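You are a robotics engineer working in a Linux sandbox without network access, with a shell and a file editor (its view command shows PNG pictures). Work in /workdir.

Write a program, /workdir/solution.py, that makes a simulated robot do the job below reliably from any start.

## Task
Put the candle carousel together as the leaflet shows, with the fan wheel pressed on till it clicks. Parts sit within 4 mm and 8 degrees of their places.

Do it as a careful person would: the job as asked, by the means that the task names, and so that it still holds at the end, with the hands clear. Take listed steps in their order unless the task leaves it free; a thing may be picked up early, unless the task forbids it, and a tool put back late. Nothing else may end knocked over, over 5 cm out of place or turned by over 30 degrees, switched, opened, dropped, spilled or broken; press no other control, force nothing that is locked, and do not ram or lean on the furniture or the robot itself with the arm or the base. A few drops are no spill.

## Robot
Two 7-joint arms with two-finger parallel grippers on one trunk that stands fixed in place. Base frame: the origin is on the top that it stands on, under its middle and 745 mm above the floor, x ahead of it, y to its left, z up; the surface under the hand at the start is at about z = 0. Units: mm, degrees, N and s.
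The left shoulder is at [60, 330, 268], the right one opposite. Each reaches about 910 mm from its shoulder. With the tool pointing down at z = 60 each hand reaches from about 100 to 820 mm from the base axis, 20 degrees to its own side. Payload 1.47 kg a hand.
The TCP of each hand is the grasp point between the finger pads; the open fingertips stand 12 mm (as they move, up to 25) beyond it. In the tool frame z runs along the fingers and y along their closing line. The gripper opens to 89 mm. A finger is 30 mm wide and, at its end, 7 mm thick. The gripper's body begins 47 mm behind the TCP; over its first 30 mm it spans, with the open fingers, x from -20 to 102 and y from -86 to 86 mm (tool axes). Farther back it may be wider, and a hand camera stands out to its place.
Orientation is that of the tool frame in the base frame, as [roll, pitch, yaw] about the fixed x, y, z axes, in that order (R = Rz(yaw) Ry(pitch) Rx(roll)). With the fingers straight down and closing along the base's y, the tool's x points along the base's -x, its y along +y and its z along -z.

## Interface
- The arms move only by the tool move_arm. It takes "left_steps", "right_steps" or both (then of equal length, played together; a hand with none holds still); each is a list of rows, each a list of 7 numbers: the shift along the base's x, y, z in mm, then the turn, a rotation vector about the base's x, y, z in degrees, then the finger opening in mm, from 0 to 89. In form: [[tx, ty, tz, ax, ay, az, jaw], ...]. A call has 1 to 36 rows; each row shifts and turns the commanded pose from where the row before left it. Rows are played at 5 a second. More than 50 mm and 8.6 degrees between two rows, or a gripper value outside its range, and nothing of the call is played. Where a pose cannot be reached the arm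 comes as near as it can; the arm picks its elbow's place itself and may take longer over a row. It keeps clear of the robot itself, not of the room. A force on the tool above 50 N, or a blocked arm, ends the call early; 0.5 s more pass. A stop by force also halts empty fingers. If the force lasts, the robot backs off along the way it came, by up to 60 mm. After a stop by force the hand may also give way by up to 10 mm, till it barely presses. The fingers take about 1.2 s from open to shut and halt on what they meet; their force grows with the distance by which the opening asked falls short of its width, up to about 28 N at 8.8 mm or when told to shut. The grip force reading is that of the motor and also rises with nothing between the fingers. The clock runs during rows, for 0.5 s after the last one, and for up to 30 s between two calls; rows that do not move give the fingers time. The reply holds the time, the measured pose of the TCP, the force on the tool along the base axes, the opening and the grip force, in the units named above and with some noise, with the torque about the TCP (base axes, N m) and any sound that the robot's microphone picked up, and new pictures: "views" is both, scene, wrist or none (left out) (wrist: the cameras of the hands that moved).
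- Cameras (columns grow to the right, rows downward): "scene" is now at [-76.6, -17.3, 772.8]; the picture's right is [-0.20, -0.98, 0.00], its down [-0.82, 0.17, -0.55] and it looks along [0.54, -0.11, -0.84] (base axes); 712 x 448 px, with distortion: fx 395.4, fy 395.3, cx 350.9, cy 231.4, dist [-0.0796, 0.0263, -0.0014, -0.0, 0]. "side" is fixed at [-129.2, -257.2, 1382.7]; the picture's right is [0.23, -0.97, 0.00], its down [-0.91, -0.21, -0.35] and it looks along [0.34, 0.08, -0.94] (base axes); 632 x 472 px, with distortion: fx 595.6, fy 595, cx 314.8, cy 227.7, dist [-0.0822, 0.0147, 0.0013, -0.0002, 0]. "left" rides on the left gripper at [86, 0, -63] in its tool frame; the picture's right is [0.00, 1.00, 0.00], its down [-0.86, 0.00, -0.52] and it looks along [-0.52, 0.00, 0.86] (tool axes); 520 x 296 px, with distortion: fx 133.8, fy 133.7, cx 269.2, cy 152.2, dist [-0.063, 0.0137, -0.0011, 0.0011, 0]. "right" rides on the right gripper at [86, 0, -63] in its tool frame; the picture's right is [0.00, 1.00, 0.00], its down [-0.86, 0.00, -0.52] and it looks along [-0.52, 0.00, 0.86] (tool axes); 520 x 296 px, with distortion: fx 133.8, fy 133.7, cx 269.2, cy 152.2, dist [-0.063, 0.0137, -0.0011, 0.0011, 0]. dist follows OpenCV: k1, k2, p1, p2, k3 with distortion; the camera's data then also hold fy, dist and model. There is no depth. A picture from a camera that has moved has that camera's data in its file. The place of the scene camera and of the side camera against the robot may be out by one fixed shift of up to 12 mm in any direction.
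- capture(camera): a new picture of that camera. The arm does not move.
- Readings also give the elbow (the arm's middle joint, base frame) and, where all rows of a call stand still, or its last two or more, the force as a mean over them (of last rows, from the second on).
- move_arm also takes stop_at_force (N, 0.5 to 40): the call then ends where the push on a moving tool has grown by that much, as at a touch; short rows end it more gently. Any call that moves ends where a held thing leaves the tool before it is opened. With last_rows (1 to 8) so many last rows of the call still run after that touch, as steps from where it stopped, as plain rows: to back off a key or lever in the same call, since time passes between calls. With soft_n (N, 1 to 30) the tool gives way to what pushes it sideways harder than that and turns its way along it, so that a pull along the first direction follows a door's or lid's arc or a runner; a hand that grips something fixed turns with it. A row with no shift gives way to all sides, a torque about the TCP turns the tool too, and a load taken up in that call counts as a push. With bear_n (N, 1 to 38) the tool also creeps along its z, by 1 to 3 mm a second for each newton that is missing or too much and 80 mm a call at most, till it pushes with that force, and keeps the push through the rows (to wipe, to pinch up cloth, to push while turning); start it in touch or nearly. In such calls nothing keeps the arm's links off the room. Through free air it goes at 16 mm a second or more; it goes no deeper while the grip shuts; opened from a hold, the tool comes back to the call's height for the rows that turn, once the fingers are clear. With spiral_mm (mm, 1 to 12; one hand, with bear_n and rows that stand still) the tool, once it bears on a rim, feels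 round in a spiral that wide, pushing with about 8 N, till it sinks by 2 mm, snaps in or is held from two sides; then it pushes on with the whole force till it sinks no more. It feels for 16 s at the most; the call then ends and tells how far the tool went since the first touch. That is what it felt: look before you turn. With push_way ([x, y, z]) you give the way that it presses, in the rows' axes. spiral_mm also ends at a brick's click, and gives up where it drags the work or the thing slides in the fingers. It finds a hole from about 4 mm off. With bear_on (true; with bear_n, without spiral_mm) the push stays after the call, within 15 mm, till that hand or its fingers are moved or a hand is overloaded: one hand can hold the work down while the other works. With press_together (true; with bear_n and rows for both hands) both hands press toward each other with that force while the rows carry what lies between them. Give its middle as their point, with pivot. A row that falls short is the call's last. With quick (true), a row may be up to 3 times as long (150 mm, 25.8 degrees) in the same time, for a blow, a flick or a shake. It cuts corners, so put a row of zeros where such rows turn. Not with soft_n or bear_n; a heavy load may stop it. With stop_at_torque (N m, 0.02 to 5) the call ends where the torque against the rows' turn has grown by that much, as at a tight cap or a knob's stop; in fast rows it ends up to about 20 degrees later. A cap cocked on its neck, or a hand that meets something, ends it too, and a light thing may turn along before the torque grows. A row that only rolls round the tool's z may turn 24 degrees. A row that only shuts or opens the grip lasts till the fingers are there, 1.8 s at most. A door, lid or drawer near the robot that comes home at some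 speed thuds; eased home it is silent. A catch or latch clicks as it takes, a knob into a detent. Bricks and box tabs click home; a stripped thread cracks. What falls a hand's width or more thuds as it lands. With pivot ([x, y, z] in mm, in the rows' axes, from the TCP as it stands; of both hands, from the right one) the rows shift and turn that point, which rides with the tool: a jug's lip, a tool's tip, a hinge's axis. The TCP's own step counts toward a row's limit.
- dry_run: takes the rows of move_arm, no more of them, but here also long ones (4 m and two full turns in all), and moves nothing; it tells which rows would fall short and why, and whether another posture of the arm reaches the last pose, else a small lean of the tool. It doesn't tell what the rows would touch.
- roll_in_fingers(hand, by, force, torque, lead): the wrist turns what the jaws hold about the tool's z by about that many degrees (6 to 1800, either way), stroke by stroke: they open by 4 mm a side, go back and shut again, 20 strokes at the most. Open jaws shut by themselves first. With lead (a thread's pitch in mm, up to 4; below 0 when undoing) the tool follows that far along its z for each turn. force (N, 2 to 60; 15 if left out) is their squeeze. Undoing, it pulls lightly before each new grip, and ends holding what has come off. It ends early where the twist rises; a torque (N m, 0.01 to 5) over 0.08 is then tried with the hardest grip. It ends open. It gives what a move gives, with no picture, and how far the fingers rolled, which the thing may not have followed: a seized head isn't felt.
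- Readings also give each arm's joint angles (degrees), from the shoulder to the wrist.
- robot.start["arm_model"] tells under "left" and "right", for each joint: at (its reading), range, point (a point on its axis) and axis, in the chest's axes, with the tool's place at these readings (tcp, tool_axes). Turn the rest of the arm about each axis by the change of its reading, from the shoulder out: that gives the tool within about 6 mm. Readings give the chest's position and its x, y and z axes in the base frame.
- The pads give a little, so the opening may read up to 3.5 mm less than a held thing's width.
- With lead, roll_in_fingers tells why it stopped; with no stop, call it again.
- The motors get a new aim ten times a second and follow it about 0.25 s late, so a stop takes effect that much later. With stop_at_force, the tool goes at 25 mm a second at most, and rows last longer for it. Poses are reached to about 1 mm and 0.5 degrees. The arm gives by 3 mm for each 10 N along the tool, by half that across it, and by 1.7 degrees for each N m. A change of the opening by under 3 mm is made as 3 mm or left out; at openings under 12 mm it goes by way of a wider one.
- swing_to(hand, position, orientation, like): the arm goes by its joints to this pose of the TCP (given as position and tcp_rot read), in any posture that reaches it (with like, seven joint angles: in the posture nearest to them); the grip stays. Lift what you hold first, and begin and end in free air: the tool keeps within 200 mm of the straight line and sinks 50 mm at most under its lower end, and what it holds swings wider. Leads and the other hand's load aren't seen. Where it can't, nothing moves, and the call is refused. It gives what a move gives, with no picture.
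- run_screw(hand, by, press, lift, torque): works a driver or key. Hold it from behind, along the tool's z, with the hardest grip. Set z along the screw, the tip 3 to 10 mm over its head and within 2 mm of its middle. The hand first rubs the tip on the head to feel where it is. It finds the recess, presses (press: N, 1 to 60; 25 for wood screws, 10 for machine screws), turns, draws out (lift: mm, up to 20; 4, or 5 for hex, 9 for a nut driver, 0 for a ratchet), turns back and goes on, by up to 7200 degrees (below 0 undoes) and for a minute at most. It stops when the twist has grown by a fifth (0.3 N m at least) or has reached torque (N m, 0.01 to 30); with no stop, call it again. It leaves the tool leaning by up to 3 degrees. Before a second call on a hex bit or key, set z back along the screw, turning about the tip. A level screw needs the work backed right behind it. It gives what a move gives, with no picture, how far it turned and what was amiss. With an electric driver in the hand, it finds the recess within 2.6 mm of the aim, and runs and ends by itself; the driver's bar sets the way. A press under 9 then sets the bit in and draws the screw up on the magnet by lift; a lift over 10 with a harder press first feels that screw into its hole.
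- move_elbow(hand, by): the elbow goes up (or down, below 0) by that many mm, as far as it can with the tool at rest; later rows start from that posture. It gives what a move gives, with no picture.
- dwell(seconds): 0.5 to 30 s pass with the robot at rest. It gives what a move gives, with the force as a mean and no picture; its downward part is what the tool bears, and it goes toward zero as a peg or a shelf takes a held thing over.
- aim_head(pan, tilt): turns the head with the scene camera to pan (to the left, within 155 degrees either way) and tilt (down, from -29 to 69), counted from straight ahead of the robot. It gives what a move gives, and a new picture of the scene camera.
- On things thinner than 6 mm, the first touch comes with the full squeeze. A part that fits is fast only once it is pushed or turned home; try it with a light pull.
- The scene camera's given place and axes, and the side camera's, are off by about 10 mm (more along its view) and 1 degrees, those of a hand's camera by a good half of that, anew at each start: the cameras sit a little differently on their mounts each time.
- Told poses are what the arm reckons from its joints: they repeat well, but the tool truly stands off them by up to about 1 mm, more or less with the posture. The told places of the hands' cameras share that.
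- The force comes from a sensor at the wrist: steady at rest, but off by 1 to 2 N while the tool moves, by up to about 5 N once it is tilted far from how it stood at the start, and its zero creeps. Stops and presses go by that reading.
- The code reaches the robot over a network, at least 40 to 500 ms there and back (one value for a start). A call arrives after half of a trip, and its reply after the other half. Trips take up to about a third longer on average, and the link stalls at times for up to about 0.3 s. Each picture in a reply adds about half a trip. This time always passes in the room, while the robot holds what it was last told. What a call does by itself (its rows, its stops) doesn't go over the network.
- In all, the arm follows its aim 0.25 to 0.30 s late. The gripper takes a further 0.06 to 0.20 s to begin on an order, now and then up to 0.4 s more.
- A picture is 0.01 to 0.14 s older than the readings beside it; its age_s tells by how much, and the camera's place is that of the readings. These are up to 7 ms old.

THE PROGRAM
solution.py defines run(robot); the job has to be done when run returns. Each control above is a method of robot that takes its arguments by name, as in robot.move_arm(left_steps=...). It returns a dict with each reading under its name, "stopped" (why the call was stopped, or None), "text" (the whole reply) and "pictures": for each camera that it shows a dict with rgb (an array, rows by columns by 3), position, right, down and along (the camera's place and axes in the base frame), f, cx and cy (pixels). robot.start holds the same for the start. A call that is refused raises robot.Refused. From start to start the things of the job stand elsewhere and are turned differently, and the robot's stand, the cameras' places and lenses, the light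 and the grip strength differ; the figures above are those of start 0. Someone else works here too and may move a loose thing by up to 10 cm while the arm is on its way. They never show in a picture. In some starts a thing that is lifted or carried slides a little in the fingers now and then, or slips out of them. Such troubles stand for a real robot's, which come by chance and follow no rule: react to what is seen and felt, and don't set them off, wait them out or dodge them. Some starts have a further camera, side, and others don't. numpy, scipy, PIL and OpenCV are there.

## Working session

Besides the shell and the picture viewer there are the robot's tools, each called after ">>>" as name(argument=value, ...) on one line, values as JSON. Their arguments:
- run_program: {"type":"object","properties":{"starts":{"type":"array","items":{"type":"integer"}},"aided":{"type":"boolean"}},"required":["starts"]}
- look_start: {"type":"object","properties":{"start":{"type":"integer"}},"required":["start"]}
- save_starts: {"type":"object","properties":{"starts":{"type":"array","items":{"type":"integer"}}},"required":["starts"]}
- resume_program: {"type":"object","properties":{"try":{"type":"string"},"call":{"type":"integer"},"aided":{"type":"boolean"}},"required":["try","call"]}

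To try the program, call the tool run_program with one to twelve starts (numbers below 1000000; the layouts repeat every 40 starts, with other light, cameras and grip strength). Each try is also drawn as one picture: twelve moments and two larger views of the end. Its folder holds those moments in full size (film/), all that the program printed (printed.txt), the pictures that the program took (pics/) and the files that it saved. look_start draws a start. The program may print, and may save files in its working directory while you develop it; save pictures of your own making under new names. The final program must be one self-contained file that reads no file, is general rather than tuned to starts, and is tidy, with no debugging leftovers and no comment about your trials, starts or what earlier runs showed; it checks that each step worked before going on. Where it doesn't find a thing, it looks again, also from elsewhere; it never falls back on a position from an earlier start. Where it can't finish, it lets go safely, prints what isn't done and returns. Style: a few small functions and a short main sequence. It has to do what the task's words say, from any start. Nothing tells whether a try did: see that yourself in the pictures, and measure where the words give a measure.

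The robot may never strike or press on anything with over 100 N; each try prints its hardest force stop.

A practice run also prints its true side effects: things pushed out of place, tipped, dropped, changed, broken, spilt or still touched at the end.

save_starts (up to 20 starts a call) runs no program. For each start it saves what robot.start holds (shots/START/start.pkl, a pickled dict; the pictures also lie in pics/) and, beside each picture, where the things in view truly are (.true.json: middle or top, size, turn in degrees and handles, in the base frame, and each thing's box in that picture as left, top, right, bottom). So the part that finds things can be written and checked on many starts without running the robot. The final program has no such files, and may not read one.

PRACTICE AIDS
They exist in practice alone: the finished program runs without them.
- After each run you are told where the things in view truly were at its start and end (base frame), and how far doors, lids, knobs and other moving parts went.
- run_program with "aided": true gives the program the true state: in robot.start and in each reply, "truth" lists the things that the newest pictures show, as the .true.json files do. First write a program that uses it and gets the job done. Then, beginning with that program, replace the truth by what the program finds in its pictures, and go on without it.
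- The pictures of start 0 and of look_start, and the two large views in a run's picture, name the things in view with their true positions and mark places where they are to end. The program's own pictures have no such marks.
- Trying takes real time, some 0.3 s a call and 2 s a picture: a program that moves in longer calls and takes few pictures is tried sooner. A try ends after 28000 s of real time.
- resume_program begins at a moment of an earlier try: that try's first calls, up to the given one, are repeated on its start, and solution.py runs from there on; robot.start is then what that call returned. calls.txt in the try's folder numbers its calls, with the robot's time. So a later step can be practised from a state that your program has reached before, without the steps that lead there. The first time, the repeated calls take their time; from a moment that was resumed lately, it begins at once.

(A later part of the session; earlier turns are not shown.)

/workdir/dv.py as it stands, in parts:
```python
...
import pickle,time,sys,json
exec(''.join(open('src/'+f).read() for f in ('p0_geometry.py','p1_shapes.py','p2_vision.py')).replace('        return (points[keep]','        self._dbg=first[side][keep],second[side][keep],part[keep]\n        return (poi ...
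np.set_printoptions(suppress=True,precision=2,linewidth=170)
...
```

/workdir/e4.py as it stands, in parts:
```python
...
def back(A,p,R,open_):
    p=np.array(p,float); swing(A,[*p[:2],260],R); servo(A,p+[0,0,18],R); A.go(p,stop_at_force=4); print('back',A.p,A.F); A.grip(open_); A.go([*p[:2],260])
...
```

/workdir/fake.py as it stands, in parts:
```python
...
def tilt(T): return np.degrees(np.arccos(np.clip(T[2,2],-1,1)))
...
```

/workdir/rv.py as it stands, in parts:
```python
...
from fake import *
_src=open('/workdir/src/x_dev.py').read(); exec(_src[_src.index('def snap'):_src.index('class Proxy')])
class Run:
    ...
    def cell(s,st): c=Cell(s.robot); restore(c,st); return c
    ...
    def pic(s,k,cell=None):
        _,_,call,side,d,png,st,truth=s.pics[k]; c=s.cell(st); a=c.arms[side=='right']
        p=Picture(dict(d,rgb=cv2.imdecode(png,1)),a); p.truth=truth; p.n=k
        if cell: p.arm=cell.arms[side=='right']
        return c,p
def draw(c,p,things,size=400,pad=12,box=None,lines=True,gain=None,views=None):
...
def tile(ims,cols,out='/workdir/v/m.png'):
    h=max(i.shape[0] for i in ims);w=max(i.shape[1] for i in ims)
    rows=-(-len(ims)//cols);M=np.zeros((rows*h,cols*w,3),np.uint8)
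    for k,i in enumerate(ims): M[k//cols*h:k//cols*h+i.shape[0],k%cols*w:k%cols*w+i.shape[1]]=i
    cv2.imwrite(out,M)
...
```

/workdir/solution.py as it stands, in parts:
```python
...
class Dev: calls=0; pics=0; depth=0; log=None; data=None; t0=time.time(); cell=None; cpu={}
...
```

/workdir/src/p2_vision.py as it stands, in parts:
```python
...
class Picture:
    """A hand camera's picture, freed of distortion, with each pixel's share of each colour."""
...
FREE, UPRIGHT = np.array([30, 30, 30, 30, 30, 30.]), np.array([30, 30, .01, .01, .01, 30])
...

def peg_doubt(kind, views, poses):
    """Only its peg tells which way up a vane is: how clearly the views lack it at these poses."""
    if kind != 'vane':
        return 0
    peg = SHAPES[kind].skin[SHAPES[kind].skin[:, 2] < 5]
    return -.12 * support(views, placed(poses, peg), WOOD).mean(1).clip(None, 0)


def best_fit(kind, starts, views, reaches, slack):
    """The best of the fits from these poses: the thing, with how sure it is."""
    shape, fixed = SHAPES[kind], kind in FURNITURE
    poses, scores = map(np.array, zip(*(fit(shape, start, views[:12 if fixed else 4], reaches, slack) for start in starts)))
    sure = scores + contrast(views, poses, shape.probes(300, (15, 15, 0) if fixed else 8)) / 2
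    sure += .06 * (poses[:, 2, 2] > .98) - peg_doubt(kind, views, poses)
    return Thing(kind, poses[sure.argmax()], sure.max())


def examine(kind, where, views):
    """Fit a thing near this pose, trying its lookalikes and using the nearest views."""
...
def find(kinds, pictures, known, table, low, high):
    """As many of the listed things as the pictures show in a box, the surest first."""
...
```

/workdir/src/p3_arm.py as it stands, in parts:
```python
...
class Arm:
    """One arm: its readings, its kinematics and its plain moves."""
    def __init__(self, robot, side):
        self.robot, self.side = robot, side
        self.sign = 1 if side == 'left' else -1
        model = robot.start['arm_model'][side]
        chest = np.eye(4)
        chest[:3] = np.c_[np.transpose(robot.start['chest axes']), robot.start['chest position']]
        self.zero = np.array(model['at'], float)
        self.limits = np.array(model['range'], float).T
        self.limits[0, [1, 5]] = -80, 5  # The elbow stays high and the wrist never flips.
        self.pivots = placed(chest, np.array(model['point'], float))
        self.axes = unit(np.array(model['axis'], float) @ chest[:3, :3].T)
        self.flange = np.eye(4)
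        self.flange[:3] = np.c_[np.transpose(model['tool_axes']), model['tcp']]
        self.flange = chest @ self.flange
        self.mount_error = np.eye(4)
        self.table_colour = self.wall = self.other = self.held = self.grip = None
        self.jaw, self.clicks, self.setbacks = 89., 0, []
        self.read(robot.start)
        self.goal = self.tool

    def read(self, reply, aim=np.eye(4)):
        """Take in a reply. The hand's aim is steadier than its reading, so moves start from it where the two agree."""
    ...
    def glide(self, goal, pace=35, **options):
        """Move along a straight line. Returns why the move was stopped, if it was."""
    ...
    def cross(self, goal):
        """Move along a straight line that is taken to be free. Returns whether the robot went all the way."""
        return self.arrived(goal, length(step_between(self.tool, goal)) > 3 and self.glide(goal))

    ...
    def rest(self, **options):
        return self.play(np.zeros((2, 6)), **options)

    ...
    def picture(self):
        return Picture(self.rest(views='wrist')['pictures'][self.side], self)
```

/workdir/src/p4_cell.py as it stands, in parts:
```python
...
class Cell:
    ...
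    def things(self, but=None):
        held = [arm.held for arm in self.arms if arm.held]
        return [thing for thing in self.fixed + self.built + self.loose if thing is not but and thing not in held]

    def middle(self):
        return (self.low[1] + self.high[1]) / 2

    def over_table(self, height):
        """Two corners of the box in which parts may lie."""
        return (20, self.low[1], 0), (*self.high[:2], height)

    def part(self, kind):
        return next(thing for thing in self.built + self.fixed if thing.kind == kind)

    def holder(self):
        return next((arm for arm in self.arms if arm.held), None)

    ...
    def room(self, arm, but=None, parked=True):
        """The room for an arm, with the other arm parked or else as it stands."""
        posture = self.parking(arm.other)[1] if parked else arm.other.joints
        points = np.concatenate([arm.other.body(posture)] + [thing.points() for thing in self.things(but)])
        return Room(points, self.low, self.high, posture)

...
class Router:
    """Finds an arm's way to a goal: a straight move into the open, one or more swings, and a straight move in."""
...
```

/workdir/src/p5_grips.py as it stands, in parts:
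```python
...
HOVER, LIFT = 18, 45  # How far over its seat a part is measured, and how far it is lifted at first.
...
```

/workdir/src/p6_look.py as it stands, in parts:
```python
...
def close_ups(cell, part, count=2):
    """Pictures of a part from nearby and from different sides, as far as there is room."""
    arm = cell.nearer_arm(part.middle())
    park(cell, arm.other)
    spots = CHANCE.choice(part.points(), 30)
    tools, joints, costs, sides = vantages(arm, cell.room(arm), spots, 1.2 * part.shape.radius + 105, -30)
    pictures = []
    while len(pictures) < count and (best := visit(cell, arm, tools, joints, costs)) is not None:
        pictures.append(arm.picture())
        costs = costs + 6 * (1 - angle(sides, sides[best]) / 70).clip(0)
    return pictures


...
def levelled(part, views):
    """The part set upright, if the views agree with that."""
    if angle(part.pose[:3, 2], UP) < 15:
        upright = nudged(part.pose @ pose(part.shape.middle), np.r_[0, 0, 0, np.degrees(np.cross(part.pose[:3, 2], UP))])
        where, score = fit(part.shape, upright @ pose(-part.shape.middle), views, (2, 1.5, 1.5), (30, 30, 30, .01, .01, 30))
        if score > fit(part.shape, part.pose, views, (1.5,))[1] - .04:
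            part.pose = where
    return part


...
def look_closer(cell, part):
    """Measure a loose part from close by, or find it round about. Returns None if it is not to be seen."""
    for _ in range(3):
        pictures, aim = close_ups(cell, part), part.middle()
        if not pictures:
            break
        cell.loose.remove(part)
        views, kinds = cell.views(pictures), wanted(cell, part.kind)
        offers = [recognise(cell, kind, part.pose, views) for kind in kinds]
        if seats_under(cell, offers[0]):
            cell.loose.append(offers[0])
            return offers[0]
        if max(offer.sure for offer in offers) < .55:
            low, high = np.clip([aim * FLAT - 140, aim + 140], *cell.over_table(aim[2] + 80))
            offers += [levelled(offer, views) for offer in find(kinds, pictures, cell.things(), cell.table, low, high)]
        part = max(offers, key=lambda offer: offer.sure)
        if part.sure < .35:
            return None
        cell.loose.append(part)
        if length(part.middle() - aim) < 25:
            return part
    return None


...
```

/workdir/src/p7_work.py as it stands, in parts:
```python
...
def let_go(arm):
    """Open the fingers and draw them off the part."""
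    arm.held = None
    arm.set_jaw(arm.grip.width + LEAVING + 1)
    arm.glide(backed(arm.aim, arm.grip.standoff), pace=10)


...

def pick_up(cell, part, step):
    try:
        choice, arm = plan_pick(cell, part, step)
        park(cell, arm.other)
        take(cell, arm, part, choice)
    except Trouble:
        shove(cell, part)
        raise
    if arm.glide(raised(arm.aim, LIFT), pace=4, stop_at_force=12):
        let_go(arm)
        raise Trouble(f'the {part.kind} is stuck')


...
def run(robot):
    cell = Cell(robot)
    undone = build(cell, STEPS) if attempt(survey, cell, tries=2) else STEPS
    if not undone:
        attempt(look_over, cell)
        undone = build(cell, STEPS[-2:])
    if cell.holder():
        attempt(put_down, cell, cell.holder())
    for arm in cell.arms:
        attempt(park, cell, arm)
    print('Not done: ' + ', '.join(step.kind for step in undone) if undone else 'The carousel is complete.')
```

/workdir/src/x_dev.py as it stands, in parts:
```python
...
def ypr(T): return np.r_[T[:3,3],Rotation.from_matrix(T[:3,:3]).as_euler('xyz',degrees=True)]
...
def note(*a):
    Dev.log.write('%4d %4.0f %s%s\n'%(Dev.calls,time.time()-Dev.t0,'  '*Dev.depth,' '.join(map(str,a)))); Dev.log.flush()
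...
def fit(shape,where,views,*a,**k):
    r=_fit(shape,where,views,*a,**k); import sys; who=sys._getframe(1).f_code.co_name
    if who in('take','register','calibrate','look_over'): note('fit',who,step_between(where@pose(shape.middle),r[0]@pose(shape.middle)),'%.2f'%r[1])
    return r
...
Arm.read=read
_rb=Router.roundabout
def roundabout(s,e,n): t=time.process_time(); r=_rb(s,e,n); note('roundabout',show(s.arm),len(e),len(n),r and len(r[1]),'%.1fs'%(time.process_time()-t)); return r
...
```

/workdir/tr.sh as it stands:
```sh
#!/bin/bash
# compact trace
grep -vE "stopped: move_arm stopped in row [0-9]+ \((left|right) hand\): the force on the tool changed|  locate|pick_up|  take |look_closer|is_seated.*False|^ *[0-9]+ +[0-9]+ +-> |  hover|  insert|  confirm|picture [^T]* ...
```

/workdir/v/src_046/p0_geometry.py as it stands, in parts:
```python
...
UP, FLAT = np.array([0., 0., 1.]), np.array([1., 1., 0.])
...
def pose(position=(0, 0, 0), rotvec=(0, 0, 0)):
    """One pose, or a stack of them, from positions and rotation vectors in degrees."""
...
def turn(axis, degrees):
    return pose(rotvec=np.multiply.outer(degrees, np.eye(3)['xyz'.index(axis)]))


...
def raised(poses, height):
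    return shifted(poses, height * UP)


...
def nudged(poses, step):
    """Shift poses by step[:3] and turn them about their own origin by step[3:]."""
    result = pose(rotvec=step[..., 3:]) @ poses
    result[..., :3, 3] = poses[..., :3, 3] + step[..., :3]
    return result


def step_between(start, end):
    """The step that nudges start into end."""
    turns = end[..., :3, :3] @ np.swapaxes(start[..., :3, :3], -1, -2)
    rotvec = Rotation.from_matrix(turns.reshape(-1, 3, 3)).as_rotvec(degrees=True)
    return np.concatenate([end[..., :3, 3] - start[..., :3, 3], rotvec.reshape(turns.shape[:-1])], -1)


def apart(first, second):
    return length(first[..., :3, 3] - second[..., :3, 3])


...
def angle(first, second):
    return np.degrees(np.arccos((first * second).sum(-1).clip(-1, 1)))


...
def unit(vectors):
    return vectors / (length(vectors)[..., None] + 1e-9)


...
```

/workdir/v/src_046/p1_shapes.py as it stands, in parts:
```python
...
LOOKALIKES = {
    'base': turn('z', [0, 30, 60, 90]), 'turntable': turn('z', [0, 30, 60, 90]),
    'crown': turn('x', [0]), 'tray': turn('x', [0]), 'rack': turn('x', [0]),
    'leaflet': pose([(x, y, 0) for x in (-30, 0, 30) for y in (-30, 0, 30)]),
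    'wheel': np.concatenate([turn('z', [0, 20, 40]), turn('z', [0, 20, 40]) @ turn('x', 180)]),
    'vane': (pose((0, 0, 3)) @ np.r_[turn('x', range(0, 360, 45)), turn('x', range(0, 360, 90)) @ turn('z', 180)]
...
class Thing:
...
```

View /workdir/v/m.png

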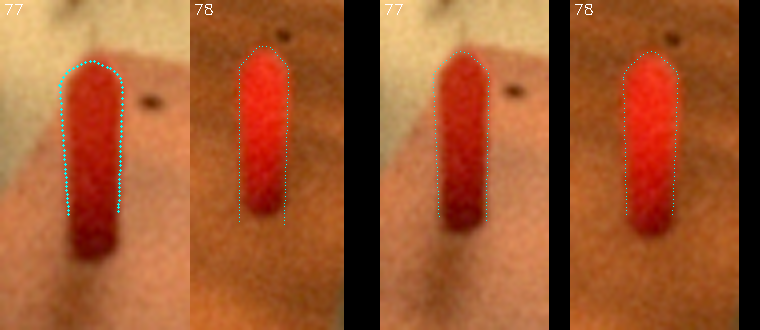

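```bash
cd /workdir; export OMP_NUM_THREADS=1; cat build.sh; python - <<'E'
def sub(f,a,b):
    s=open('src/'+f).read(); assert s.count(a)==1,(f,a,s.count(a)); open('src/'+f,'w').write(s.replace(a,b))
sub('p6_look.py','''    """The part set upright, if the views agree with that."""
    if angle(part.pose[:3, 2], UP) < 15:
        upright = nudged(part.pose @ pose(part.shape.middle), np.r_[0, 0, 0, np.degrees(np.cross(part.pose[:3, 2], UP))])
        where, score = fit(part.shape, upright @ pose(-part.shape.middle), views, (2, 1.5, 1.5), (30, 30, 30, .01, .01, 30))
        if score > fit(part.shape, part.pose, views, (1.5,))[1] - .04:
            part.pose = where
    return part
''','''    """The part set upright, if the views agree with that nearly as well."""
    if angle(part.pose[:3, 2], UP) < 15:
        level = nudged(part.pose @ pose(part.shape.middle), np.r_[0, 0, 0, np.degrees(np.cross(part.pose[:3, 2], UP))])
        upright = best_fit(part.kind, [level @ pose(-part.shape.middle)], views, (3, 2, 1.5, 1.5), (30, 30, 30, .01, .01, 30))
        if upright.sure > part.sure - .1:
            return upright
    return part
''')
sub('p6_look.py','''    """Pictures of a part from nearby and from different sides, as far as there is room."""''','''    """Pictures of a part from nearby and from sides that lie across each other, as far as there is room."""''')
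sub('p6_look.py','''    pictures = []
    while len(pictures) < count and''','''    pictures, planes = [], unit(np.cross(sides, part.pose[:3, 2]))
    while len(pictures) < count and''')
sub('p6_look.py',"/ 70).clip(0)\n","/ 70).clip(0) + 2 * (planes @ planes[best]) ** 2\n")
sub('p3_arm.py','''        return Picture(self.rest(views='wrist')['pictures'][self.side], self)
''','''        reply = self.rest(views='wrist')
        self.tare = self.force
        return Picture(reply['pictures'][self.side], self)

    def load(self):
        """How much more the hand bears than at its last picture."""
        self.rest()
        return (self.tare - self.force)[2]
''')
sub('p3_arm.py',"self.table_colour = self.wall = self.other = self.held = self.grip = None","self.table_colour = self.wall = self.other = self.held = self.grip = self.tare = None")
sub('p7_work.py','''def pick_up(cell, part, step):
''','''def pick_up(cell, part, step):
    """Take a part and lift it. If it sticks, or brings along what it stands in, it is set back."""
''')
sub('p7_work.py','''    if arm.glide(raised(arm.aim, LIFT), pace=4, stop_at_force=12):
        let_go(arm)
''','''    taken = arm.aim
    if arm.glide(raised(taken, LIFT), pace=4, stop_at_force=12) or arm.load() > 1.5:
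        arm.glide(taken, pace=4, stop_at_force=12)
        let_go(arm)
''')
sub('x_dev.py',"_rb=Router.roundabout","_ld=Arm.load\ndef load(a): r=_ld(a); note('load',a.held.kind,'%.2f'%r,a.tare-a.force); return r\nArm.load=load\n_rb=Router.roundabout")
E
cat > a59.py <<'E'
from rv import *
import re
# old against new levelling, at every pick of an upright part
for name,calls in [('053_start264',[338]),('041_start229',[357]),('037_start210',[335]),('041_start224',[341])]+[(n,None) for n in('046_start251','046_start255','045_start244')]:
    r=Run(name)
    for st in r.states:
        if st[1]!='pick_up' or calls and st[2] not in calls: continue
        c=r.cell(st[4]); ks=[k for k,p in r.pics.items() if p[2]<=st[2]][-2:]; pics=[r.pic(k,c)[1] for k in ks]; old=c.loose[-1]
        if tilt(old.pose)>20: continue
        views=c.views(pics,old); e=examine(old.kind,old.pose,views); n=levelled(e,views)
        print(name,st[2],old.kind,'old t%.0f'%tilt(old.pose),'free t%.0f %.2f'%(tilt(e.pose),e.sure),'new t%.0f %.2f'%(tilt(n.pose),n.sure),step_between(old.pose@pose(old.shape.middle),n.pose@pose(old.shape.middle))[:3])
E
python a59.py
```

```text
#!/bin/bash
# ./build.sh         -> development build;  ./build.sh final -> clean build;  ./build.sh RUN CALL -> development build that resumes
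cd /workdir/src; cat p?_*.py > ../solution.py
[ "$1" = final ] || cat x_dev.py >> ../solution.py
[ -n "$2" ] && echo "RESUME=('/workdir/runs/$1/data.pkl',$2)" >> ../solution.py
cd ..; python -c "import solution" && python -m pyflakes solution.py 2>/dev/null | head; wc -l solution.py
053_start264 338 candle old t12 free t13 0.56 new t0 0.69 [ 5.   1.7 -0.3]
041_start229 357 candle old t11 free t11 0.62 new t0 0.63 [3.5 1.3 0.1]
037_start210 335 crown old t5 free t5 0.87 new t5 0.87 [0. 0. 0.]
041_start224 341 crown old t19 free t19 0.82 new t19 0.82 [ 0.  0. -0.]
046_start251 82 turntable old t0 free t0 0.53 new t0 0.52 [-0. -0. -0.]
046_start251 157 snowman old t0 free t1 0.64 new t0 0.57 [ 0. -0. -0.]
046_start251 197 bell old t0 free t0 0.72 new t0 0.72 [-0.  0.  0.]
046_start251 228 post old t0 free t0 0.64 new t0 0.64 [-0.  -0.  -0.1]
046_start251 256 post old t0 free t0 0.77 new t0 0.77 [-0.  0.  0.]
046_start251 282 post old t0 free t0 0.80 new t0 0.80 [ 0. -0.  0.]
046_start251 309 crown old t0 free t0 0.73 new t0 0.71 [-0.  0. -0.]
046_start251 347 candle old t0 free t0 0.93 new t0 0.85 [ 0.1 -0.   0. ]
046_start251 379 candle old t0 free t0 0.77 new t0 0.76 [ 0.2 -0.   0.1]
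046_start251 426 candle old t0 free t1 0.71 new t0 0.72 [ 0.1  0.1 -0.1]
046_start251 455 wheel old t0 free t0 0.71 new t0 0.68 [ 0. -0.  0.]
046_start251 506 vane old t0 free t1 0.86 new t0 0.84 [-0. -0.  0.]
046_start251 537 vane old t0 free t1 0.92 new t0 0.89 [ 0. -0. -0.]
046_start251 791 finial old t0 free t1 0.99 new t0 1.00 [-0. -0. -0.]
046_start255 79 turntable old t0 free t0 0.47 new t0 0.47 [0. 0. 0.]
046_start255 110 fir old t0 free t1 0.85 new t0 0.77 [ 0. -0.  0.]
046_start255 151 snowman old t0 free t1 0.65 new t0 0.61 [-0.  0. -0.]
046_start255 234 post old t0 free t180 0.67 new t180 0.67 [ 0.   0.1 -0.3]
046_start255 262 post old t0 free t1 0.78 new t0 0.79 [-0.1  0.1 -0.1]
046_start255 293 post old t0 free t0 0.73 new t0 0.73 [ 0.1 -0.   0. ]
046_start255 322 crown old t0 free t0 0.83 new t0 0.84 [-0. -0. -0.]
046_start255 354 candle old t0 free t0 0.87 new t0 0.91 [-0.2  0.   0. ]
046_start255 391 candle old t0 free t2 0.80 new t0 0.81 [-0.1 -0.   0. ]
046_start255 422 candle old t0 free t1 0.87 new t0 0.90 [0.2 0.1 0.1]
046_start255 452 wheel old t0 free t0 0.79 new t0 0.78 [0. 0. 0.]
046_start255 503 vane old t0 free t1 0.84 new t0 0.85 [-0. -0. -0.]
046_start255 534 vane old t7 free t8 0.93 new t8 0.93 [-0. -0. -0.]
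046_start255 809 finial old t0 free t1 0.92 new t0 0.91 [-0.  0.  0.]
045_start244 78 turntable old t0 free t0 0.58 new t0 0.60 [-0. -0.  0.]
045_start244 119 fir old t0 free t1 0.67 new t0 0.71 [ 0.  0. -0.]
045_start244 150 snowman old t0 free t1 0.72 new t0 0.72 [ 0.  0. -0.]
045_start244 188 bell old t0 free t0 0.67 new t0 0.68 [-0. -0. -0.]
045_start244 217 post old t0 free t0 0.68 new t0 0.66 [ 0. -0.  0.]
045_start244 243 post old t0 free t0 0.82 new t0 0.80 [-0.1 -0.1  0.3]
045_start244 277 post old t0 free t1 0.73 new t0 0.70 [ 0. -0.  0.]
045_start244 305 crown old t0 free t0 0.78 new t0 0.78 [-0.  0.  0.]
045_start244 338 candle old t0 free t0 0.88 new t0 0.89 [-0.1 -0.  -0.1]
045_start244 370 candle old t0 free t0 0.81 new t0 0.85 [ 0.2 -0.   0.1]
045_start244 401 candle old t0 free t0 0.94 new t0 0.94 [ 0.1 -0.   0. ]
045_start244 430 wheel old t0 free t0 0.82 new t0 0.86 [ 0.  0. -0.]
045_start244 533 vane old t0 free t4 0.85 new t0 0.82 [-0. -0.  0.]
045_start244 797 finial old t0 free t2 0.80 new t0 0.83 [-0. -0. -0.]
```

```bash
cd /workdir; export OMP_NUM_THREADS=1; grep -n "LOOKALIKES" -A4 src/p1_shapes.py | head -20; cat > a60.py <<'E'
import glob,re,numpy as np,collections
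n=collections.Counter()
for f in sorted(glob.glob('runs/03[0-9]_*/trace.txt')+glob.glob('runs/0[45]*/trace.txt')):
    for l in open(f):
        m=re.match(r'\s*(\d+)\s+\d+\s+pick_up (\w+)\[([^]]*)\] s(\S+)',l)
        if m:
            v=np.array(m.group(3).split(),float); t=np.degrees(np.arccos(np.cos(np.radians(v[3]))*np.cos(np.radians(v[4]))))
            n[m.group(2),'up' if t<30 else 'down' if t>150 else 'lying']+=1
            if t>150 and m.group(2) not in('vane',) or (30<t and m.group(2) in('post','candle')): print(f[5:-10],m.group(1),m.group(2),v[:3],'tilt %.0f'%t,m.group(4))
print(sorted(n.items()))
E
python a60.py
```

```text
146:LOOKALIKES = {
147-    'base': turn('z', [0, 30, 60, 90]), 'turntable': turn('z', [0, 30, 60, 90]),
148-    'crown': turn('x', [0]), 'tray': turn('x', [0]), 'rack': turn('x', [0]),
149-    'leaflet': pose([(x, y, 0) for x in (-30, 0, 30) for y in (-30, 0, 30)]),
150-    'wheel': np.concatenate([turn('z', [0, 20, 40]), turn('z', [0, 20, 40]) @ turn('x', 180)]),
035_start92 500 wheel [ 469.4 -260.1   39.9] tilt 180 0.56
036_start200 255 post [499.6 224.1 134.3] tilt 180 0.61
041_start220 323 post [471.7 236.6  29.6] tilt 90 0.78
041_start220 335 post [468.4 240.1  29.3] tilt 90 0.80
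041_start220 340 post [468.1 239.8  29.4] tilt 90 0.80
041_start220 347 post [468.5 240.   29. ] tilt 90 0.79
041_start220 357 post [468.7 240.2  29.2] tilt 90 0.70
041_start220 365 post [485.5 115.4  29.4] tilt 90 0.73
041_start220 375 post [485.2 115.   29.7] tilt 90 0.73
041_start220 383 post [468.7 240.2  29.6] tilt 90 0.74
041_start220 388 post [468.3 240.2  29.1] tilt 90 0.80
041_start220 392 post [485.6 114.9  29.3] tilt 91 0.80
041_start220 399 post [468.2 240.2  29.1] tilt 90 0.73
041_start220 405 post [485.7 114.5  29.9] tilt 90 0.76
041_start220 409 post [485.6 115.1  29.8] tilt 90 0.82
041_start220 417 post [468.4 240.1  29.3] tilt 90 0.77
041_start220 422 post [468.4 240.4  29.4] tilt 90 0.82
041_start220 428 post [468.5 239.9  29.7] tilt 90 0.83
041_start220 436 post [485.6 115.3  29.3] tilt 90 0.74
041_start220 445 post [468.3 240.4  29. ] tilt 90 0.71
042_start220 345 post [485.8 115.1  29.2] tilt 90 0.75
053_start257 846 finial [308.4 -63.  217.8] tilt 174 0.79
053_start264 424 candle [310.4  82.4  37.6] tilt 85 0.61
053_start264 492 candle [340.   91.5  36.3] tilt 85 0.80
053_start264 557 candle [249.8 384.8   6.1] tilt 87 0.74
053_start264 594 candle [443.9 379.8   5.4] tilt 87 0.69
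053_start264 748 candle [283.8 412.9   9.4] tilt 94 0.80
053_start264 807 candle [454.6 399.8   5.5] tilt 88 0.89
053_start264 842 candle [356.  394.3   6.1] tilt 90 0.78
053_start264 884 candle [393.7 379.7   6.8] tilt 93 0.83
053_start264 929 candle [314.  396.    5.1] tilt 87 0.85
053_start264 973 candle [443.4 367.7   6.9] tilt 90 0.88
053_start264 1035 candle [454.8 392.5   5.3] tilt 88 0.73
053_start264 1071 candle [415.9 380.5   7.3] tilt 92 0.82
053_start264 1131 candle [282.1 418.8   7.7] tilt 90 0.90
053_start264 1172 candle [332.  401.2   5.6] tilt 88 0.84
053_start264 1207 candle [418.  316.3   9.8] tilt 94 0.74
053_start267 351 crown [ 339.9 -265.1   26.4] tilt 180 0.81
[(('bell', 'lying'), 16), (('bell', 'up'), 88), (('candle', 'lying'), 15), (('candle', 'up'), 307), (('crown', 'down'), 1), (('crown', 'up'), 105), (('finial', 'down'), 1), (('finial', 'lying'), 35), (('finial', 'up'), 86), (('fir', 'lying'), 20), (('fir', 'up'), 84), (('post', 'down'), 1), (('post', 'lying'), 19), (('post', 'up'), 302), (('snowman', 'lying'), 9), (('snowman', 'up'), 93), (('turntable', 'up'), 104), (('vane', 'down'), 44), (('vane', 'lying'), 375), (('vane', 'up'), 288), (('wheel', 'down'), 1), (('wheel', 'up'), 100)]
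```

```bash
cd /workdir; export OMP_NUM_THREADS=1; ./tr.sh 053_start257 | sed -n '/mount finial/,$p' | grep -vE "measure_held|picture|register|carousel by|watchers" | cut -c1-140; cat > a52.py <<'E'
from rv import *
r=Run('053_start257')
ks=[k for k,p in r.pics.items() if 790<=p[2]]
ims=[]
for k in ks:
    c,p=r.pic(k); a=c.holder()
    t=Thing('finial',raised(c.part('wheel').pose,-9))
    if a and apart(a.held.pose,t.pose)>60 or k<ks[0]+3: t=[x for x in c.loose if x.kind=='finial'][0]
    ims.append(draw(c,p,[t],230,pad=14,lines=False))
tile(ims,6)
E
python a52.py
```

```text
 772 959 mount finial
 781 967 seen finial[422.7 345.8 9.2 95.8 37. 4.5] s0.58
 781 967 recognise finial [424.7 345.4 9.7 91.2 30.2 -1.4] -> finial[422.7 345.8 9.2 95.8 37. 4.5] s0.58
 781 972 plan -> cost 6.6 w16 tip[-7.1 0. 2.1] z[-1. 0. 0.2] lean 5 L
 786 977 fit take [-0.2 0.8 0. 0. 0. 0. ] 0.49
 789 979 hold L w17.3 [0.8 0.2 0.1 -125.2 0.3 22.2] 
 790 981 hand_over L finial
 798 991 hold L w17.3 [0.9 0.2 0.7 0. 0.1 0. ] 
 798 991 fit take [-0.2 1. 0.2 0.1 0.2 0. ] 0.45
 801 994 hold R w16.0 [-0.4 0.4 1.3 0.6 0.1 105.2] 
 812 1005 hold R w16.0 [0.3 0. 0.3 0.1 0.1 0. ] 
 815 1013 lower-> 4.19
 819 1017 hold R w16.0 [0.3 0.1 0.2 0. 0.5 0. ] 
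 822 1025 lower-> 4.20
 823 1026 SHORT R [-0.9 0.1 -4. 0.2 0.4 0. ] [45.9 -19.1 1.5 136.3 0.7 62.4 -5.3]
 826 1032 lower-> 4.04
 827 1033 SHORT R [-0.1 0.4 -4.3 0.1 0.2 0. ] [45.7 -19.4 2. 136.6 0.1 62.2 -4.8]
 829 1035 hold R w16.0 [-0. 0. 4.3 0. 0. 0. ] 
 829 1035 lower-> 9.00
 832 1039 lower-> 0.15
 836 1043 seen finial[306.5 -59.2 173.3 5.5 -3.1 51.9] s0.71
 836 1043 recognise finial [306.3 -59. 169.2 0.2 0.2 52.1] -> finial[306.5 -59.2 173.3 5.5 -3.1 51.9] s0.71
 836 1043 mount finial
 846 1049 seen finial[308.4 -63. 217.8 -174.6 -3.6 53.2] s0.79
 846 1049 recognise finial [306.3 -59. 169.2 0.2 0.2 52.1] -> finial[308.4 -63. 217.8 -174.6 -3.6 53.2] s0.79
 846 1061 plan -> cost 4.3 w16 tip[-11.9 0. 6.3] z[-0.9 0. 0.5] lean 54 L
 851 1068 fit take [0.5 0.3 0. 0. 0. 0.1] 0.58
 854 1071 hold L w15.7 [-0.2 0.4 0.3 23. 0.1 -13.2] 
 855 1073 hand_over L finial
 863 1086 hold L w15.7 [-0.5 0.4 0.2 0. 0.6 0. ] 
 863 1086 fit take [-0.2 0.3 0.1 1.4 0.9 0.4] 0.36
 866 1089 hold R w17.6 [-0.5 0.2 0. 1.8 0.1 89.8] 
 877 1100 hold R w17.6 [0.5 0.3 0.1 0.2 0. 0. ] 
 879 1105 lower-> 0.47
 883 1109 seen finial[308.7 -59.2 170.8 0. 0. 52.5] s0.51
 883 1109 recognise finial [308.2 -59.6 168.5 0. 0.2 52. ] -> finial[308. -59.6 169. 0. 0. 36.8] s0.48
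 883 1109 SEATED
 883 1109 look_over 
 893 1115 fit look_over [0.4 0.1 0.7 0.4 -1.3 0.3] 0.65
 893 1116 fit look_over [0.1 0.1 0.8 0.2 0.5 0.4] 0.48
 893 1116 fit look_over [-0.6 0.3 1. 0.3 1.1 0.3] 0.58
 893 1116 fit look_over [-0. 0.2 0.2 0.4 0. 0.1] 0.47
 893 1116 fit look_over [0.3 0.3 1.1 0.4 0.4 0.3] 0.58
 893 1116 fit look_over [-0.1 0.4 0.9 0. 0.3 0.1] 0.66
 893 1116 clear_ground 
```

View /workdir/v/m.png

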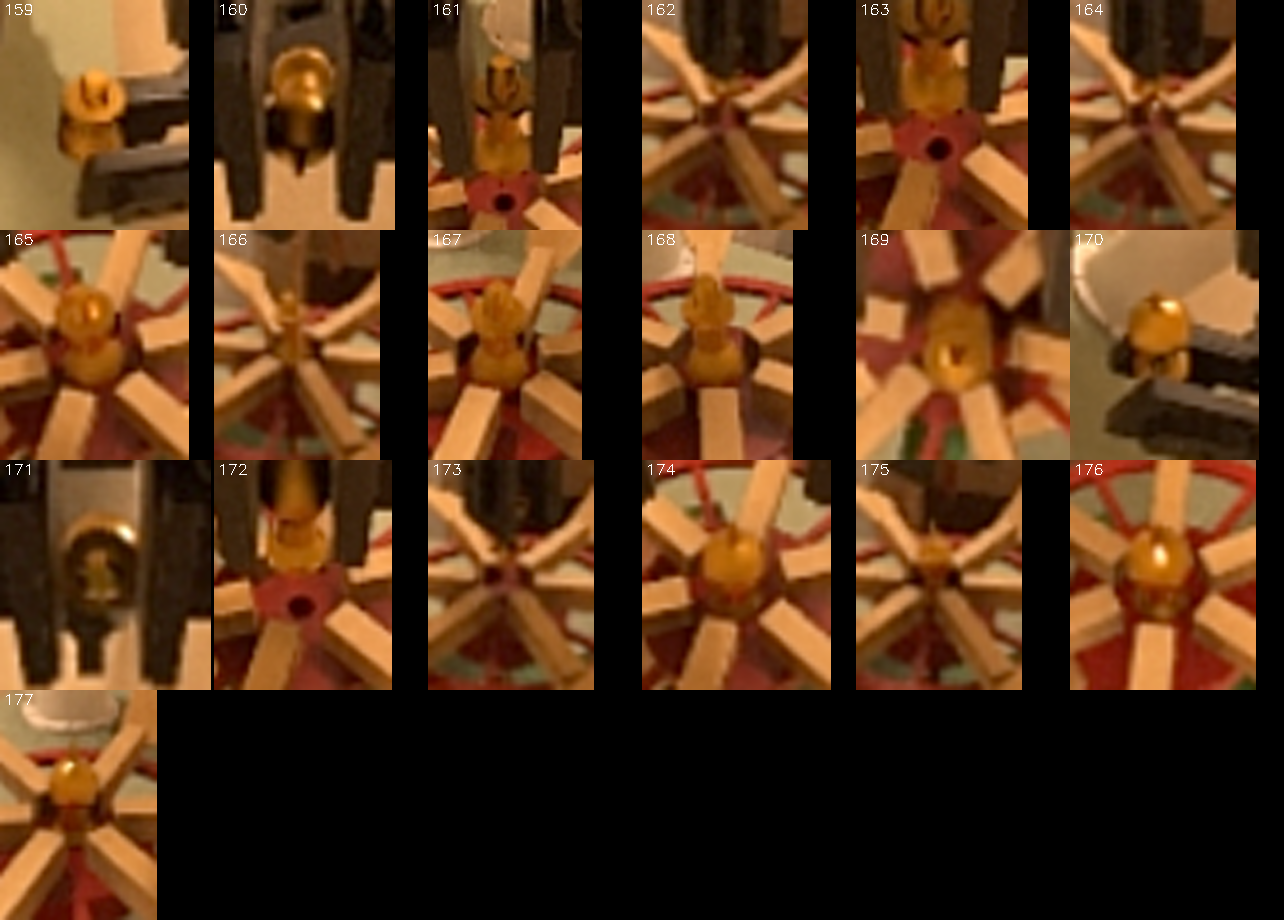

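```bash
cd /workdir; export OMP_NUM_THREADS=1; sed -n 144,156p src/p1_shapes.py; cat > a61.py <<'E'
from rv import *
import glob
ims=[]
r=Run('053_start257')
for call in(781,836,846):
    ks=[k for k,p in r.pics.items() if p[2]<=call][-2:]; c,p=r.pic(ks[-1]); pics=[r.pic(k,c)[1] for k in ks]
    own=[t for t in c.loose if t.kind=='finial'][0]; views=c.views(pics,own); c.loose.remove(own)
    e=examine('finial',own.pose,views); print(call,'examine',ypr(e.pose),round(e.sure,2))
    for h in(24.5,21.5,19):
        f=best_fit('finial',[e.pose@pose((0,0,2*h),(180,0,0))],views,(4,3,3,2,2,1.5),FREE); print('   flip',h,ypr(f.pose),round(f.sure,2))
    if call>800: print('   seat',round(best_fit('finial',[raised(c.part('wheel').pose,-9)],views,(3,2,1.5,1.5),(1,1,.3,.3,.3,.3)).sure,2))
    if call==781: ims+=[draw(c,p,[e],150,pad=10) for p in pics]
for d in sorted(glob.glob('runs/03[5-9]_*/data.pkl')+glob.glob('runs/0[45]*/data.pkl')):
    name=d.split('/')[1]
    if 'complete' not in open(f'runs/{name}/printed.txt').read(): continue
    r=Run(name); k=max(r.pics); c,p=r.pic(k)
    if any(t.kind=='wheel' for t in c.built):
        im=draw(c,p,[Thing('finial',raised(c.part('wheel').pose,-9))],150,pad=5,lines=False); cv2.putText(im,name[9:],(3,145),0,.5,(255,255,255)); ims.append(im)
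ims=[i[:,:] if i.shape[1]<=110 else i[:,(i.shape[1]-110)//2:][:,:110] for i in ims]
tile(ims,14)
E
python a61.py
```

```text
# Turns and shifts about a shape's middle that a search may take for the right pose.
LOOKALIKES = {
    'base': turn('z', [0, 30, 60, 90]), 'turntable': turn('z', [0, 30, 60, 90]),
    'crown': turn('x', [0]), 'tray': turn('x', [0]), 'rack': turn('x', [0]),
    'leaflet': pose([(x, y, 0) for x in (-30, 0, 30) for y in (-30, 0, 30)]),
    'wheel': np.concatenate([turn('z', [0, 20, 40]), turn('z', [0, 20, 40]) @ turn('x', 180)]),
    'vane': (pose((0, 0, 3)) @ np.r_[turn('x', range(0, 360, 45)), turn('x', range(0, 360, 90)) @ turn('z', 180)]
             @ pose((0, 0, -3))),
}

EYE = np.array([86., 0, -63])  # The hand camera's place in the tool frame.

781 examine [423.7 299.9   4.3 -84.5  34.    4.2] 0.59
   flip 24.5 [423.3 347.7   9.   92.8  32.4   1.7] 0.58
   flip 21.5 [422.6 345.    7.5  94.5  36.1   4.4] 0.48
   flip 19 [422.5 340.7   6.9  98.8  36.2   7. ] 0.4
836 examine [306.5 -59.2 173.3   5.5  -3.1  51.9] 0.74
   flip 24.5 [ 308.7  -62.9  217.6 -174.7   -1.8   45.9] 0.69
   flip 21.5 [ 308.3  -63.5  216.6 -174.6   -2.9   49.8] 0.71
   flip 19 [ 307.5  -64.8  214.6 -174.4   -3.7   50.1] 0.69
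   seat 0.42
846 examine [ 308.4  -63.   217.8 -174.6   -3.6   53.2] 0.79
   flip 24.5 [306.3 -57.7 174.5   6.7  -4.   53. ] 0.66
   flip 21.5 [306.7 -58.4 175.7   5.1  -4.3  58.9] 0.69
   flip 19 [306.8 -58.6 175.8   5.   -3.9  56.9] 0.65
   seat 0.37
```

View /workdir/v/m.png

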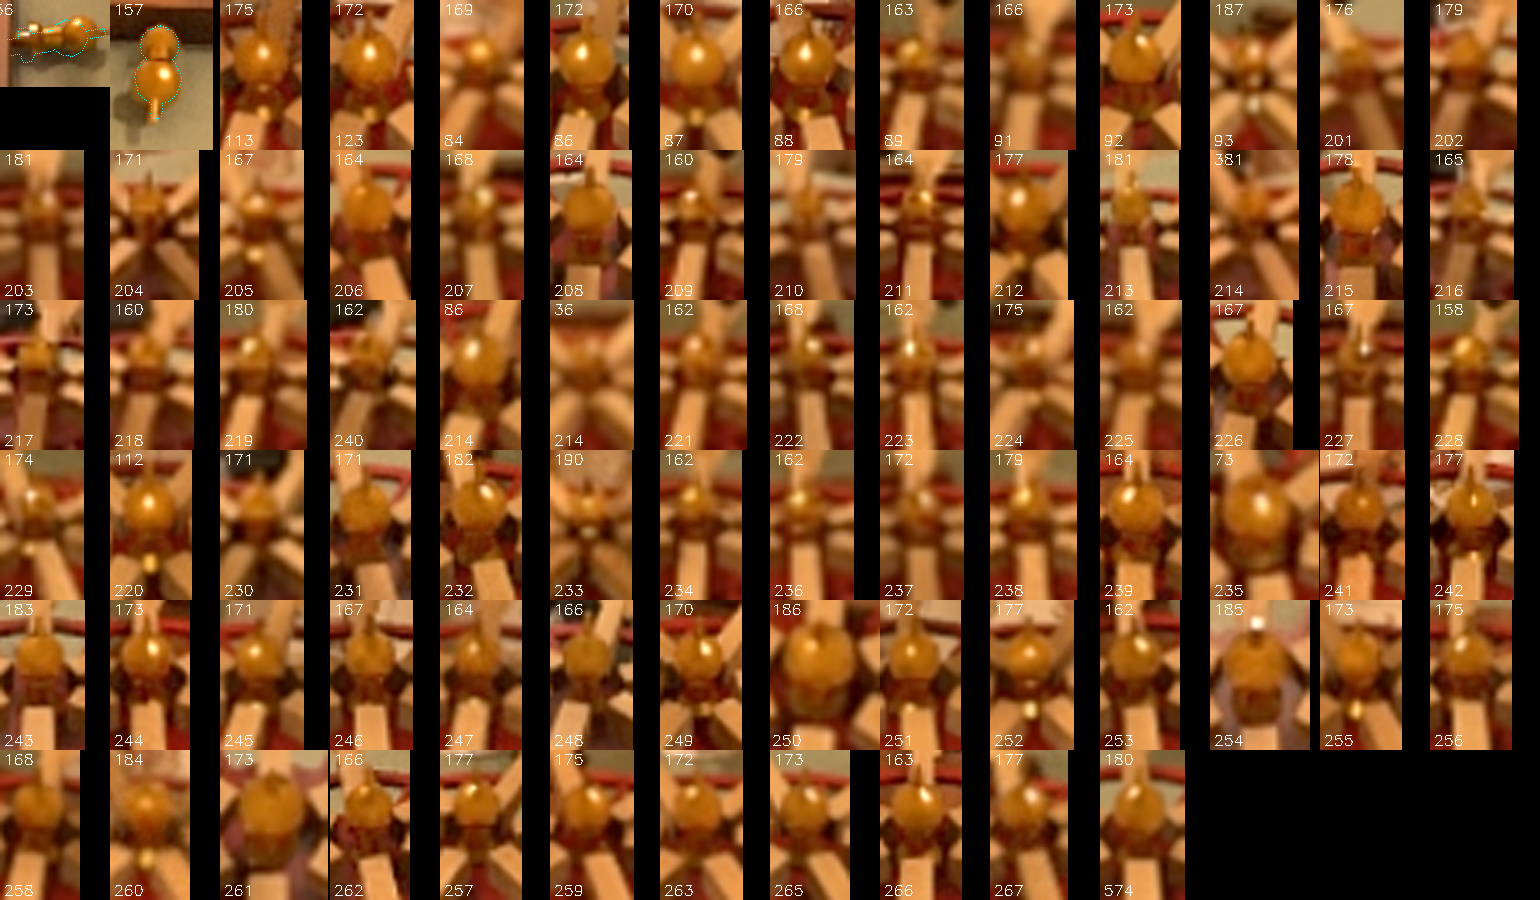

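```bash
cd /workdir; export OMP_NUM_THREADS=1; cat > a62.py <<'E'
from rv import *
import glob,re
tilts=pose(rotvec=[(0,0,0),(15,0,0),(-15,0,0),(0,15,0),(0,-15,0)])
for d in sorted(glob.glob('runs/04[1356]_*/trace.txt')+glob.glob('runs/05*/trace.txt')):
    name=d.split('/')[1]; calls=[int(m.group(1)) for l in open(d) if (m:=re.match(r'\s*(\d+)\s+\d+\s+pick_up finial\[([^]]*)\] s(\S+)',l)) and abs(float(m.group(2).split()[3]))+abs(float(m.group(2).split()[4]))>30]
    if not calls: continue
    r=Run(name)
    for call in calls:
        ks=[k for k,p in r.pics.items() if p[2]<=call][-2:]; c,p=r.pic(ks[-1]); pics=[r.pic(k,c)[1] for k in ks]
        own=[t for t in c.loose if t.kind=='finial']
        if not own: continue
        own=own[0]; views=c.views(pics,own); LOOKALIKES.pop('finial',None)
        e=examine('finial',own.pose,views)
        LOOKALIKES['finial']=np.r_[tilts,tilts@turn('x',180)]; f=examine('finial',own.pose,views)
        g=best_fit('finial',f.pose@pose(f.shape.middle)@tilts@turn('x',180)@pose(-f.shape.middle),views,(4,3,3,2,2,1.5),FREE)
        print(name,call,'%.2f %.2f flip %.2f'%(e.sure,f.sure,g.sure),'angle %.0f'%angle(e.pose[:3,2],f.pose[:3,2]),ypr(f.pose)[:3])
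E
python a62.py
```

```text
043_start231 786 0.57 0.72 flip 0.64 angle 13 [275.1  91.2   7.4]
043_start231 814 0.79 0.80 flip 0.52 angle 0 [ 173.5 -110.9    7.7]
043_start232 848 0.55 0.63 flip 0.77 angle 6 [221.8 117.7   7.7]
043_start232 871 0.82 0.82 flip 0.60 angle 0 [519.  368.7   7. ]
043_start235 779 0.48 0.47 flip 0.46 angle 0 [372.4  75.    5.9]
043_start238 898 0.61 0.56 flip 0.35 angle 1 [435.4 138.5  27.9]
046_start254 776 0.69 0.68 flip 0.55 angle 0 [378.9 304.3   7.7]
046_start254 800 0.71 0.75 flip 0.57 angle 1 [152.7  94.1   7.3]
046_start257 795 0.74 0.76 flip 0.55 angle 0 [422.7 305.2   7.6]
046_start257 818 0.89 0.87 flip 0.47 angle 0 [435.1 407.7   7.5]
046_start257 1888 -0.01 0.05 flip -0.06 angle 7 [292.  -85.1 190.5]
046_start257 1966 0.20 0.25 flip 0.21 angle 14 [312.  -49.4 168.8]
046_start257 1987 0.45 0.71 flip 0.52 angle 27 [514.2 414.7   6.9]
053_start257 781 0.58 0.55 flip 0.52 angle 176 [423.5 345.2  10.6]
053_start257 846 0.80 0.81 flip 0.68 angle 0 [308.4 -62.9 217.8]
053_start574 828 0.69 0.77 flip 0.58 angle 3 [379.8 305.    8.7]
053_start574 851 0.72 0.72 flip 0.45 angle 1 [156.2  53.6   7.2]
```

```bash
cd /workdir; export OMP_NUM_THREADS=1; cat > a63.py <<'E'
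from rv import *
ims=[]
for name,call in [('053_start257',781),('043_start232',848),('043_start231',786),('043_start235',779),('043_start238',898),('046_start257',1987)]:
    r=Run(name)
    ks=[k for k,p in r.pics.items() if p[2]<=call][-2:]; c,p=r.pic(ks[-1]); pics=[r.pic(k,c)[1] for k in ks]
    own=[t for t in c.loose if t.kind=='finial'][0]; c.loose.remove(own); views=c.views(pics); aim=own.middle()
    e=examine('finial',own.pose,views); out=[]
    for _ in range(3):
        low, high = np.clip([aim * FLAT - 140, aim + 140], *c.over_table(aim[2] + 80)); t=time.time()
        f=find(['finial'],pics,c.things(),c.table,low,high); out+=['%.2f a%.0f %.1fs'%(f[0].sure,angle(e.pose[:3,2],f[0].pose[:3,2]),time.time()-t)] if f else ['-']
    g=examine('finial',e.pose,views); g2=examine('finial',g.pose,views)
    print(name,'%.2f'%e.sure,'again %.2f %.2f'%(g.sure,g2.sure),out)
    ims+=[draw(c,p,f[:1] or [e],200,pad=10) for p in pics]
tile(ims,6)
E
python a63.py
```

```text
053_start257 0.59 again 0.65 0.74 ['0.77 a4 0.3s', '0.75 a4 0.3s', '0.73 a4 0.3s']
043_start232 0.58 again 0.76 0.75 ['0.77 a169 0.3s', '0.75 a169 0.3s', '0.75 a170 0.3s']
043_start231 0.57 again 0.72 0.72 ['0.75 a13 0.3s', '0.70 a13 0.3s', '0.71 a13 0.3s']
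043_start235 0.48 again 0.48 0.47 ['0.47 a7 0.6s', '0.45 a5 0.6s', '0.47 a8 0.6s']
043_start238 0.55 again 0.55 0.50 ['0.59 a2 0.6s', '0.56 a2 0.6s', '0.57 a1 0.6s']
046_start257 0.44 again 0.49 0.45 ['0.74 a28 0.3s', '0.76 a27 0.3s', '0.72 a27 0.3s']
```

View /workdir/v/m.png

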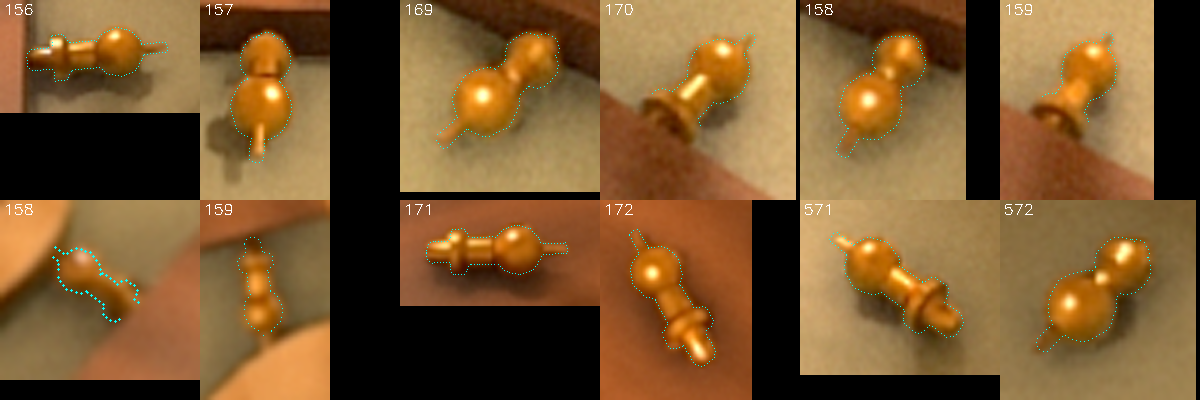

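```bash
cd /workdir; export OMP_NUM_THREADS=1; python - <<'E'
def sub(f,a,b):
    s=open('src/'+f).read(); assert s.count(a)==1,(f,a,s.count(a)); open('src/'+f,'w').write(s.replace(a,b))
sub('p6_look.py',"for offer in offers) < .55:","for offer in offers) < .7:")
sub('p2_vision.py','''def peg_doubt(kind, views, poses):
    """Only its peg tells which way up a vane is: how clearly the views lack it at these poses."""
    if kind != 'vane':
        return 0
''','''def doubt(kind, views, poses):
    """What speaks against a part being this way up: a post would stand on its head, or the views lack a vane's peg."""
    if kind != 'vane':
        return .2 * (kind == 'post') * (poses[:, 2, 2] < -.9)
''')
sub('p2_vision.py',"- peg_doubt(kind","- doubt(kind")
E
./build.sh 053_start264 328; cat >> solution.py <<'E'
def locate(cell,kind):
    if Dev.calls>330: raise RuntimeError('end of test')
    part=[t for t in cell.loose if t.kind==kind][0]
    part.pose=pose((307.2,51.8,3.9)); part.pose[:3,:3]=Rotation.from_euler('xyz',(-11,-3.6,-92),degrees=True).as_matrix()
    return part
def hover(*a): raise RuntimeError('end of test')
E
```

```text
1977 solution.py
```

>>> resume_program(try="053_start264", call=328)

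```text
start 264: the program ran to its end; ended at 682 s after 14 calls; force stops 0; side effects: none; picture: runs/054_start264/film.png
truly, at the start (base frame, mm): carousel base middle [300.0, -97.0, 9.0], turned -90.0 degrees; red turntable middle [420.0, 80.0, 87.0], turned -90.0 degrees; wooden fir middle [224.0, 281.0, 31.0], turned 100.0 degrees; wooden snowman middle [188.0, 115.0, 28.0], turned 54.0 degrees; wooden bell middle [207.0, 183.0, 25.0], turned 66.0 degrees; turned post middle [450.0, 175.0, 71.0], turned -90.0 degrees; red candle middle [318.0, 55.0, 41.0], turned -90.0 degrees; turned post middle [420.0, 230.0, 71.0], turned -90.0 degrees; red candle middle [318.0, 115.0, 41.0], turned -90.0 degrees; turned post middle [385.0, 175.0, 71.0], turned -90.0 degrees; red candle middle [318.0, 175.0, 41.0], turned -90.0 degrees; green crown piece middle [297.0, -303.0, 31.0], turned -30.0 degrees; fan vane middle [204.0, -553.0, 11.0], turned -1.0 degrees; fan vane middle [294.0, -452.0, 29.0], turned 90.0 degrees; fan vane middle [338.0, -452.0, 29.0], turned 90.0 degrees; fan vane middle [382.0, -452.0, 29.0], turned 90.0 degrees
truly, at the end (base frame, mm): carousel base middle [300.0, -97.0, 9.0], turned -90.0 degrees; red turntable middle [301.0, -97.0, 84.0], turned -91.0 degrees; wooden fir middle [316.0, -123.0, 56.0], turned 114.0 degrees; wooden snowman middle [317.0, -70.0, 53.0], turned 46.0 degrees; wooden bell middle [270.0, -96.0, 49.0], turned -25.0 degrees; turned post middle [269.0, -152.0, 68.0], turned -143.0 degrees; red candle middle [312.0, 50.0, 41.0], turned -91.0 degrees; turned post middle [269.0, -41.0, 68.0], turned -109.0 degrees; red candle middle [311.0, 109.0, 41.0], turned -91.0 degrees; turned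 post middle [364.0, -97.0, 68.0], turned -139.0 degrees; red candle middle [312.0, 169.0, 41.0], turned -91.0 degrees; green crown piece middle [315.0, -97.0, 123.0], turned -90.0 degrees; fan vane middle [204.0, -553.0, 11.0], turned -1.0 degrees; fan vane middle [294.0, -452.0, 29.0], turned 90.0 degrees; fan vane middle [338.0, -452.0, 29.0], turned 90.0 degrees; fan vane middle [382.0, -452.0, 29.0], turned 90.0 degrees
Trouble: the candle is stuck
^^^^^^^^
  File "solution.py", line 1844, in assemble
    worked = attempt(mount, cell, step)
  File "solution.py", line 35, in attempt
    action(*arguments)
    ~~~~~~^^^^^^^^^^^^
  File "solution.py", line 1919, in w
    try: r=f(*a,**k)
           ~^^^^^^^^
  File "solution.py", line 1770, in mount
    part = locate(cell, step.kind)
  File "solution.py", line 1919, in w
    try: r=f(*a,**k)
           ~^^^^^^^^
  File "solution.py", line 1979, in locate
    if Dev.calls>330: raise RuntimeError('end of test')
                      ^^^^^^^^^^^^^^^^^^^^^^^^^^^^^^^^^
RuntimeError: end of test

calls 342 pics 1 real 12 cpu 2 built 8
```

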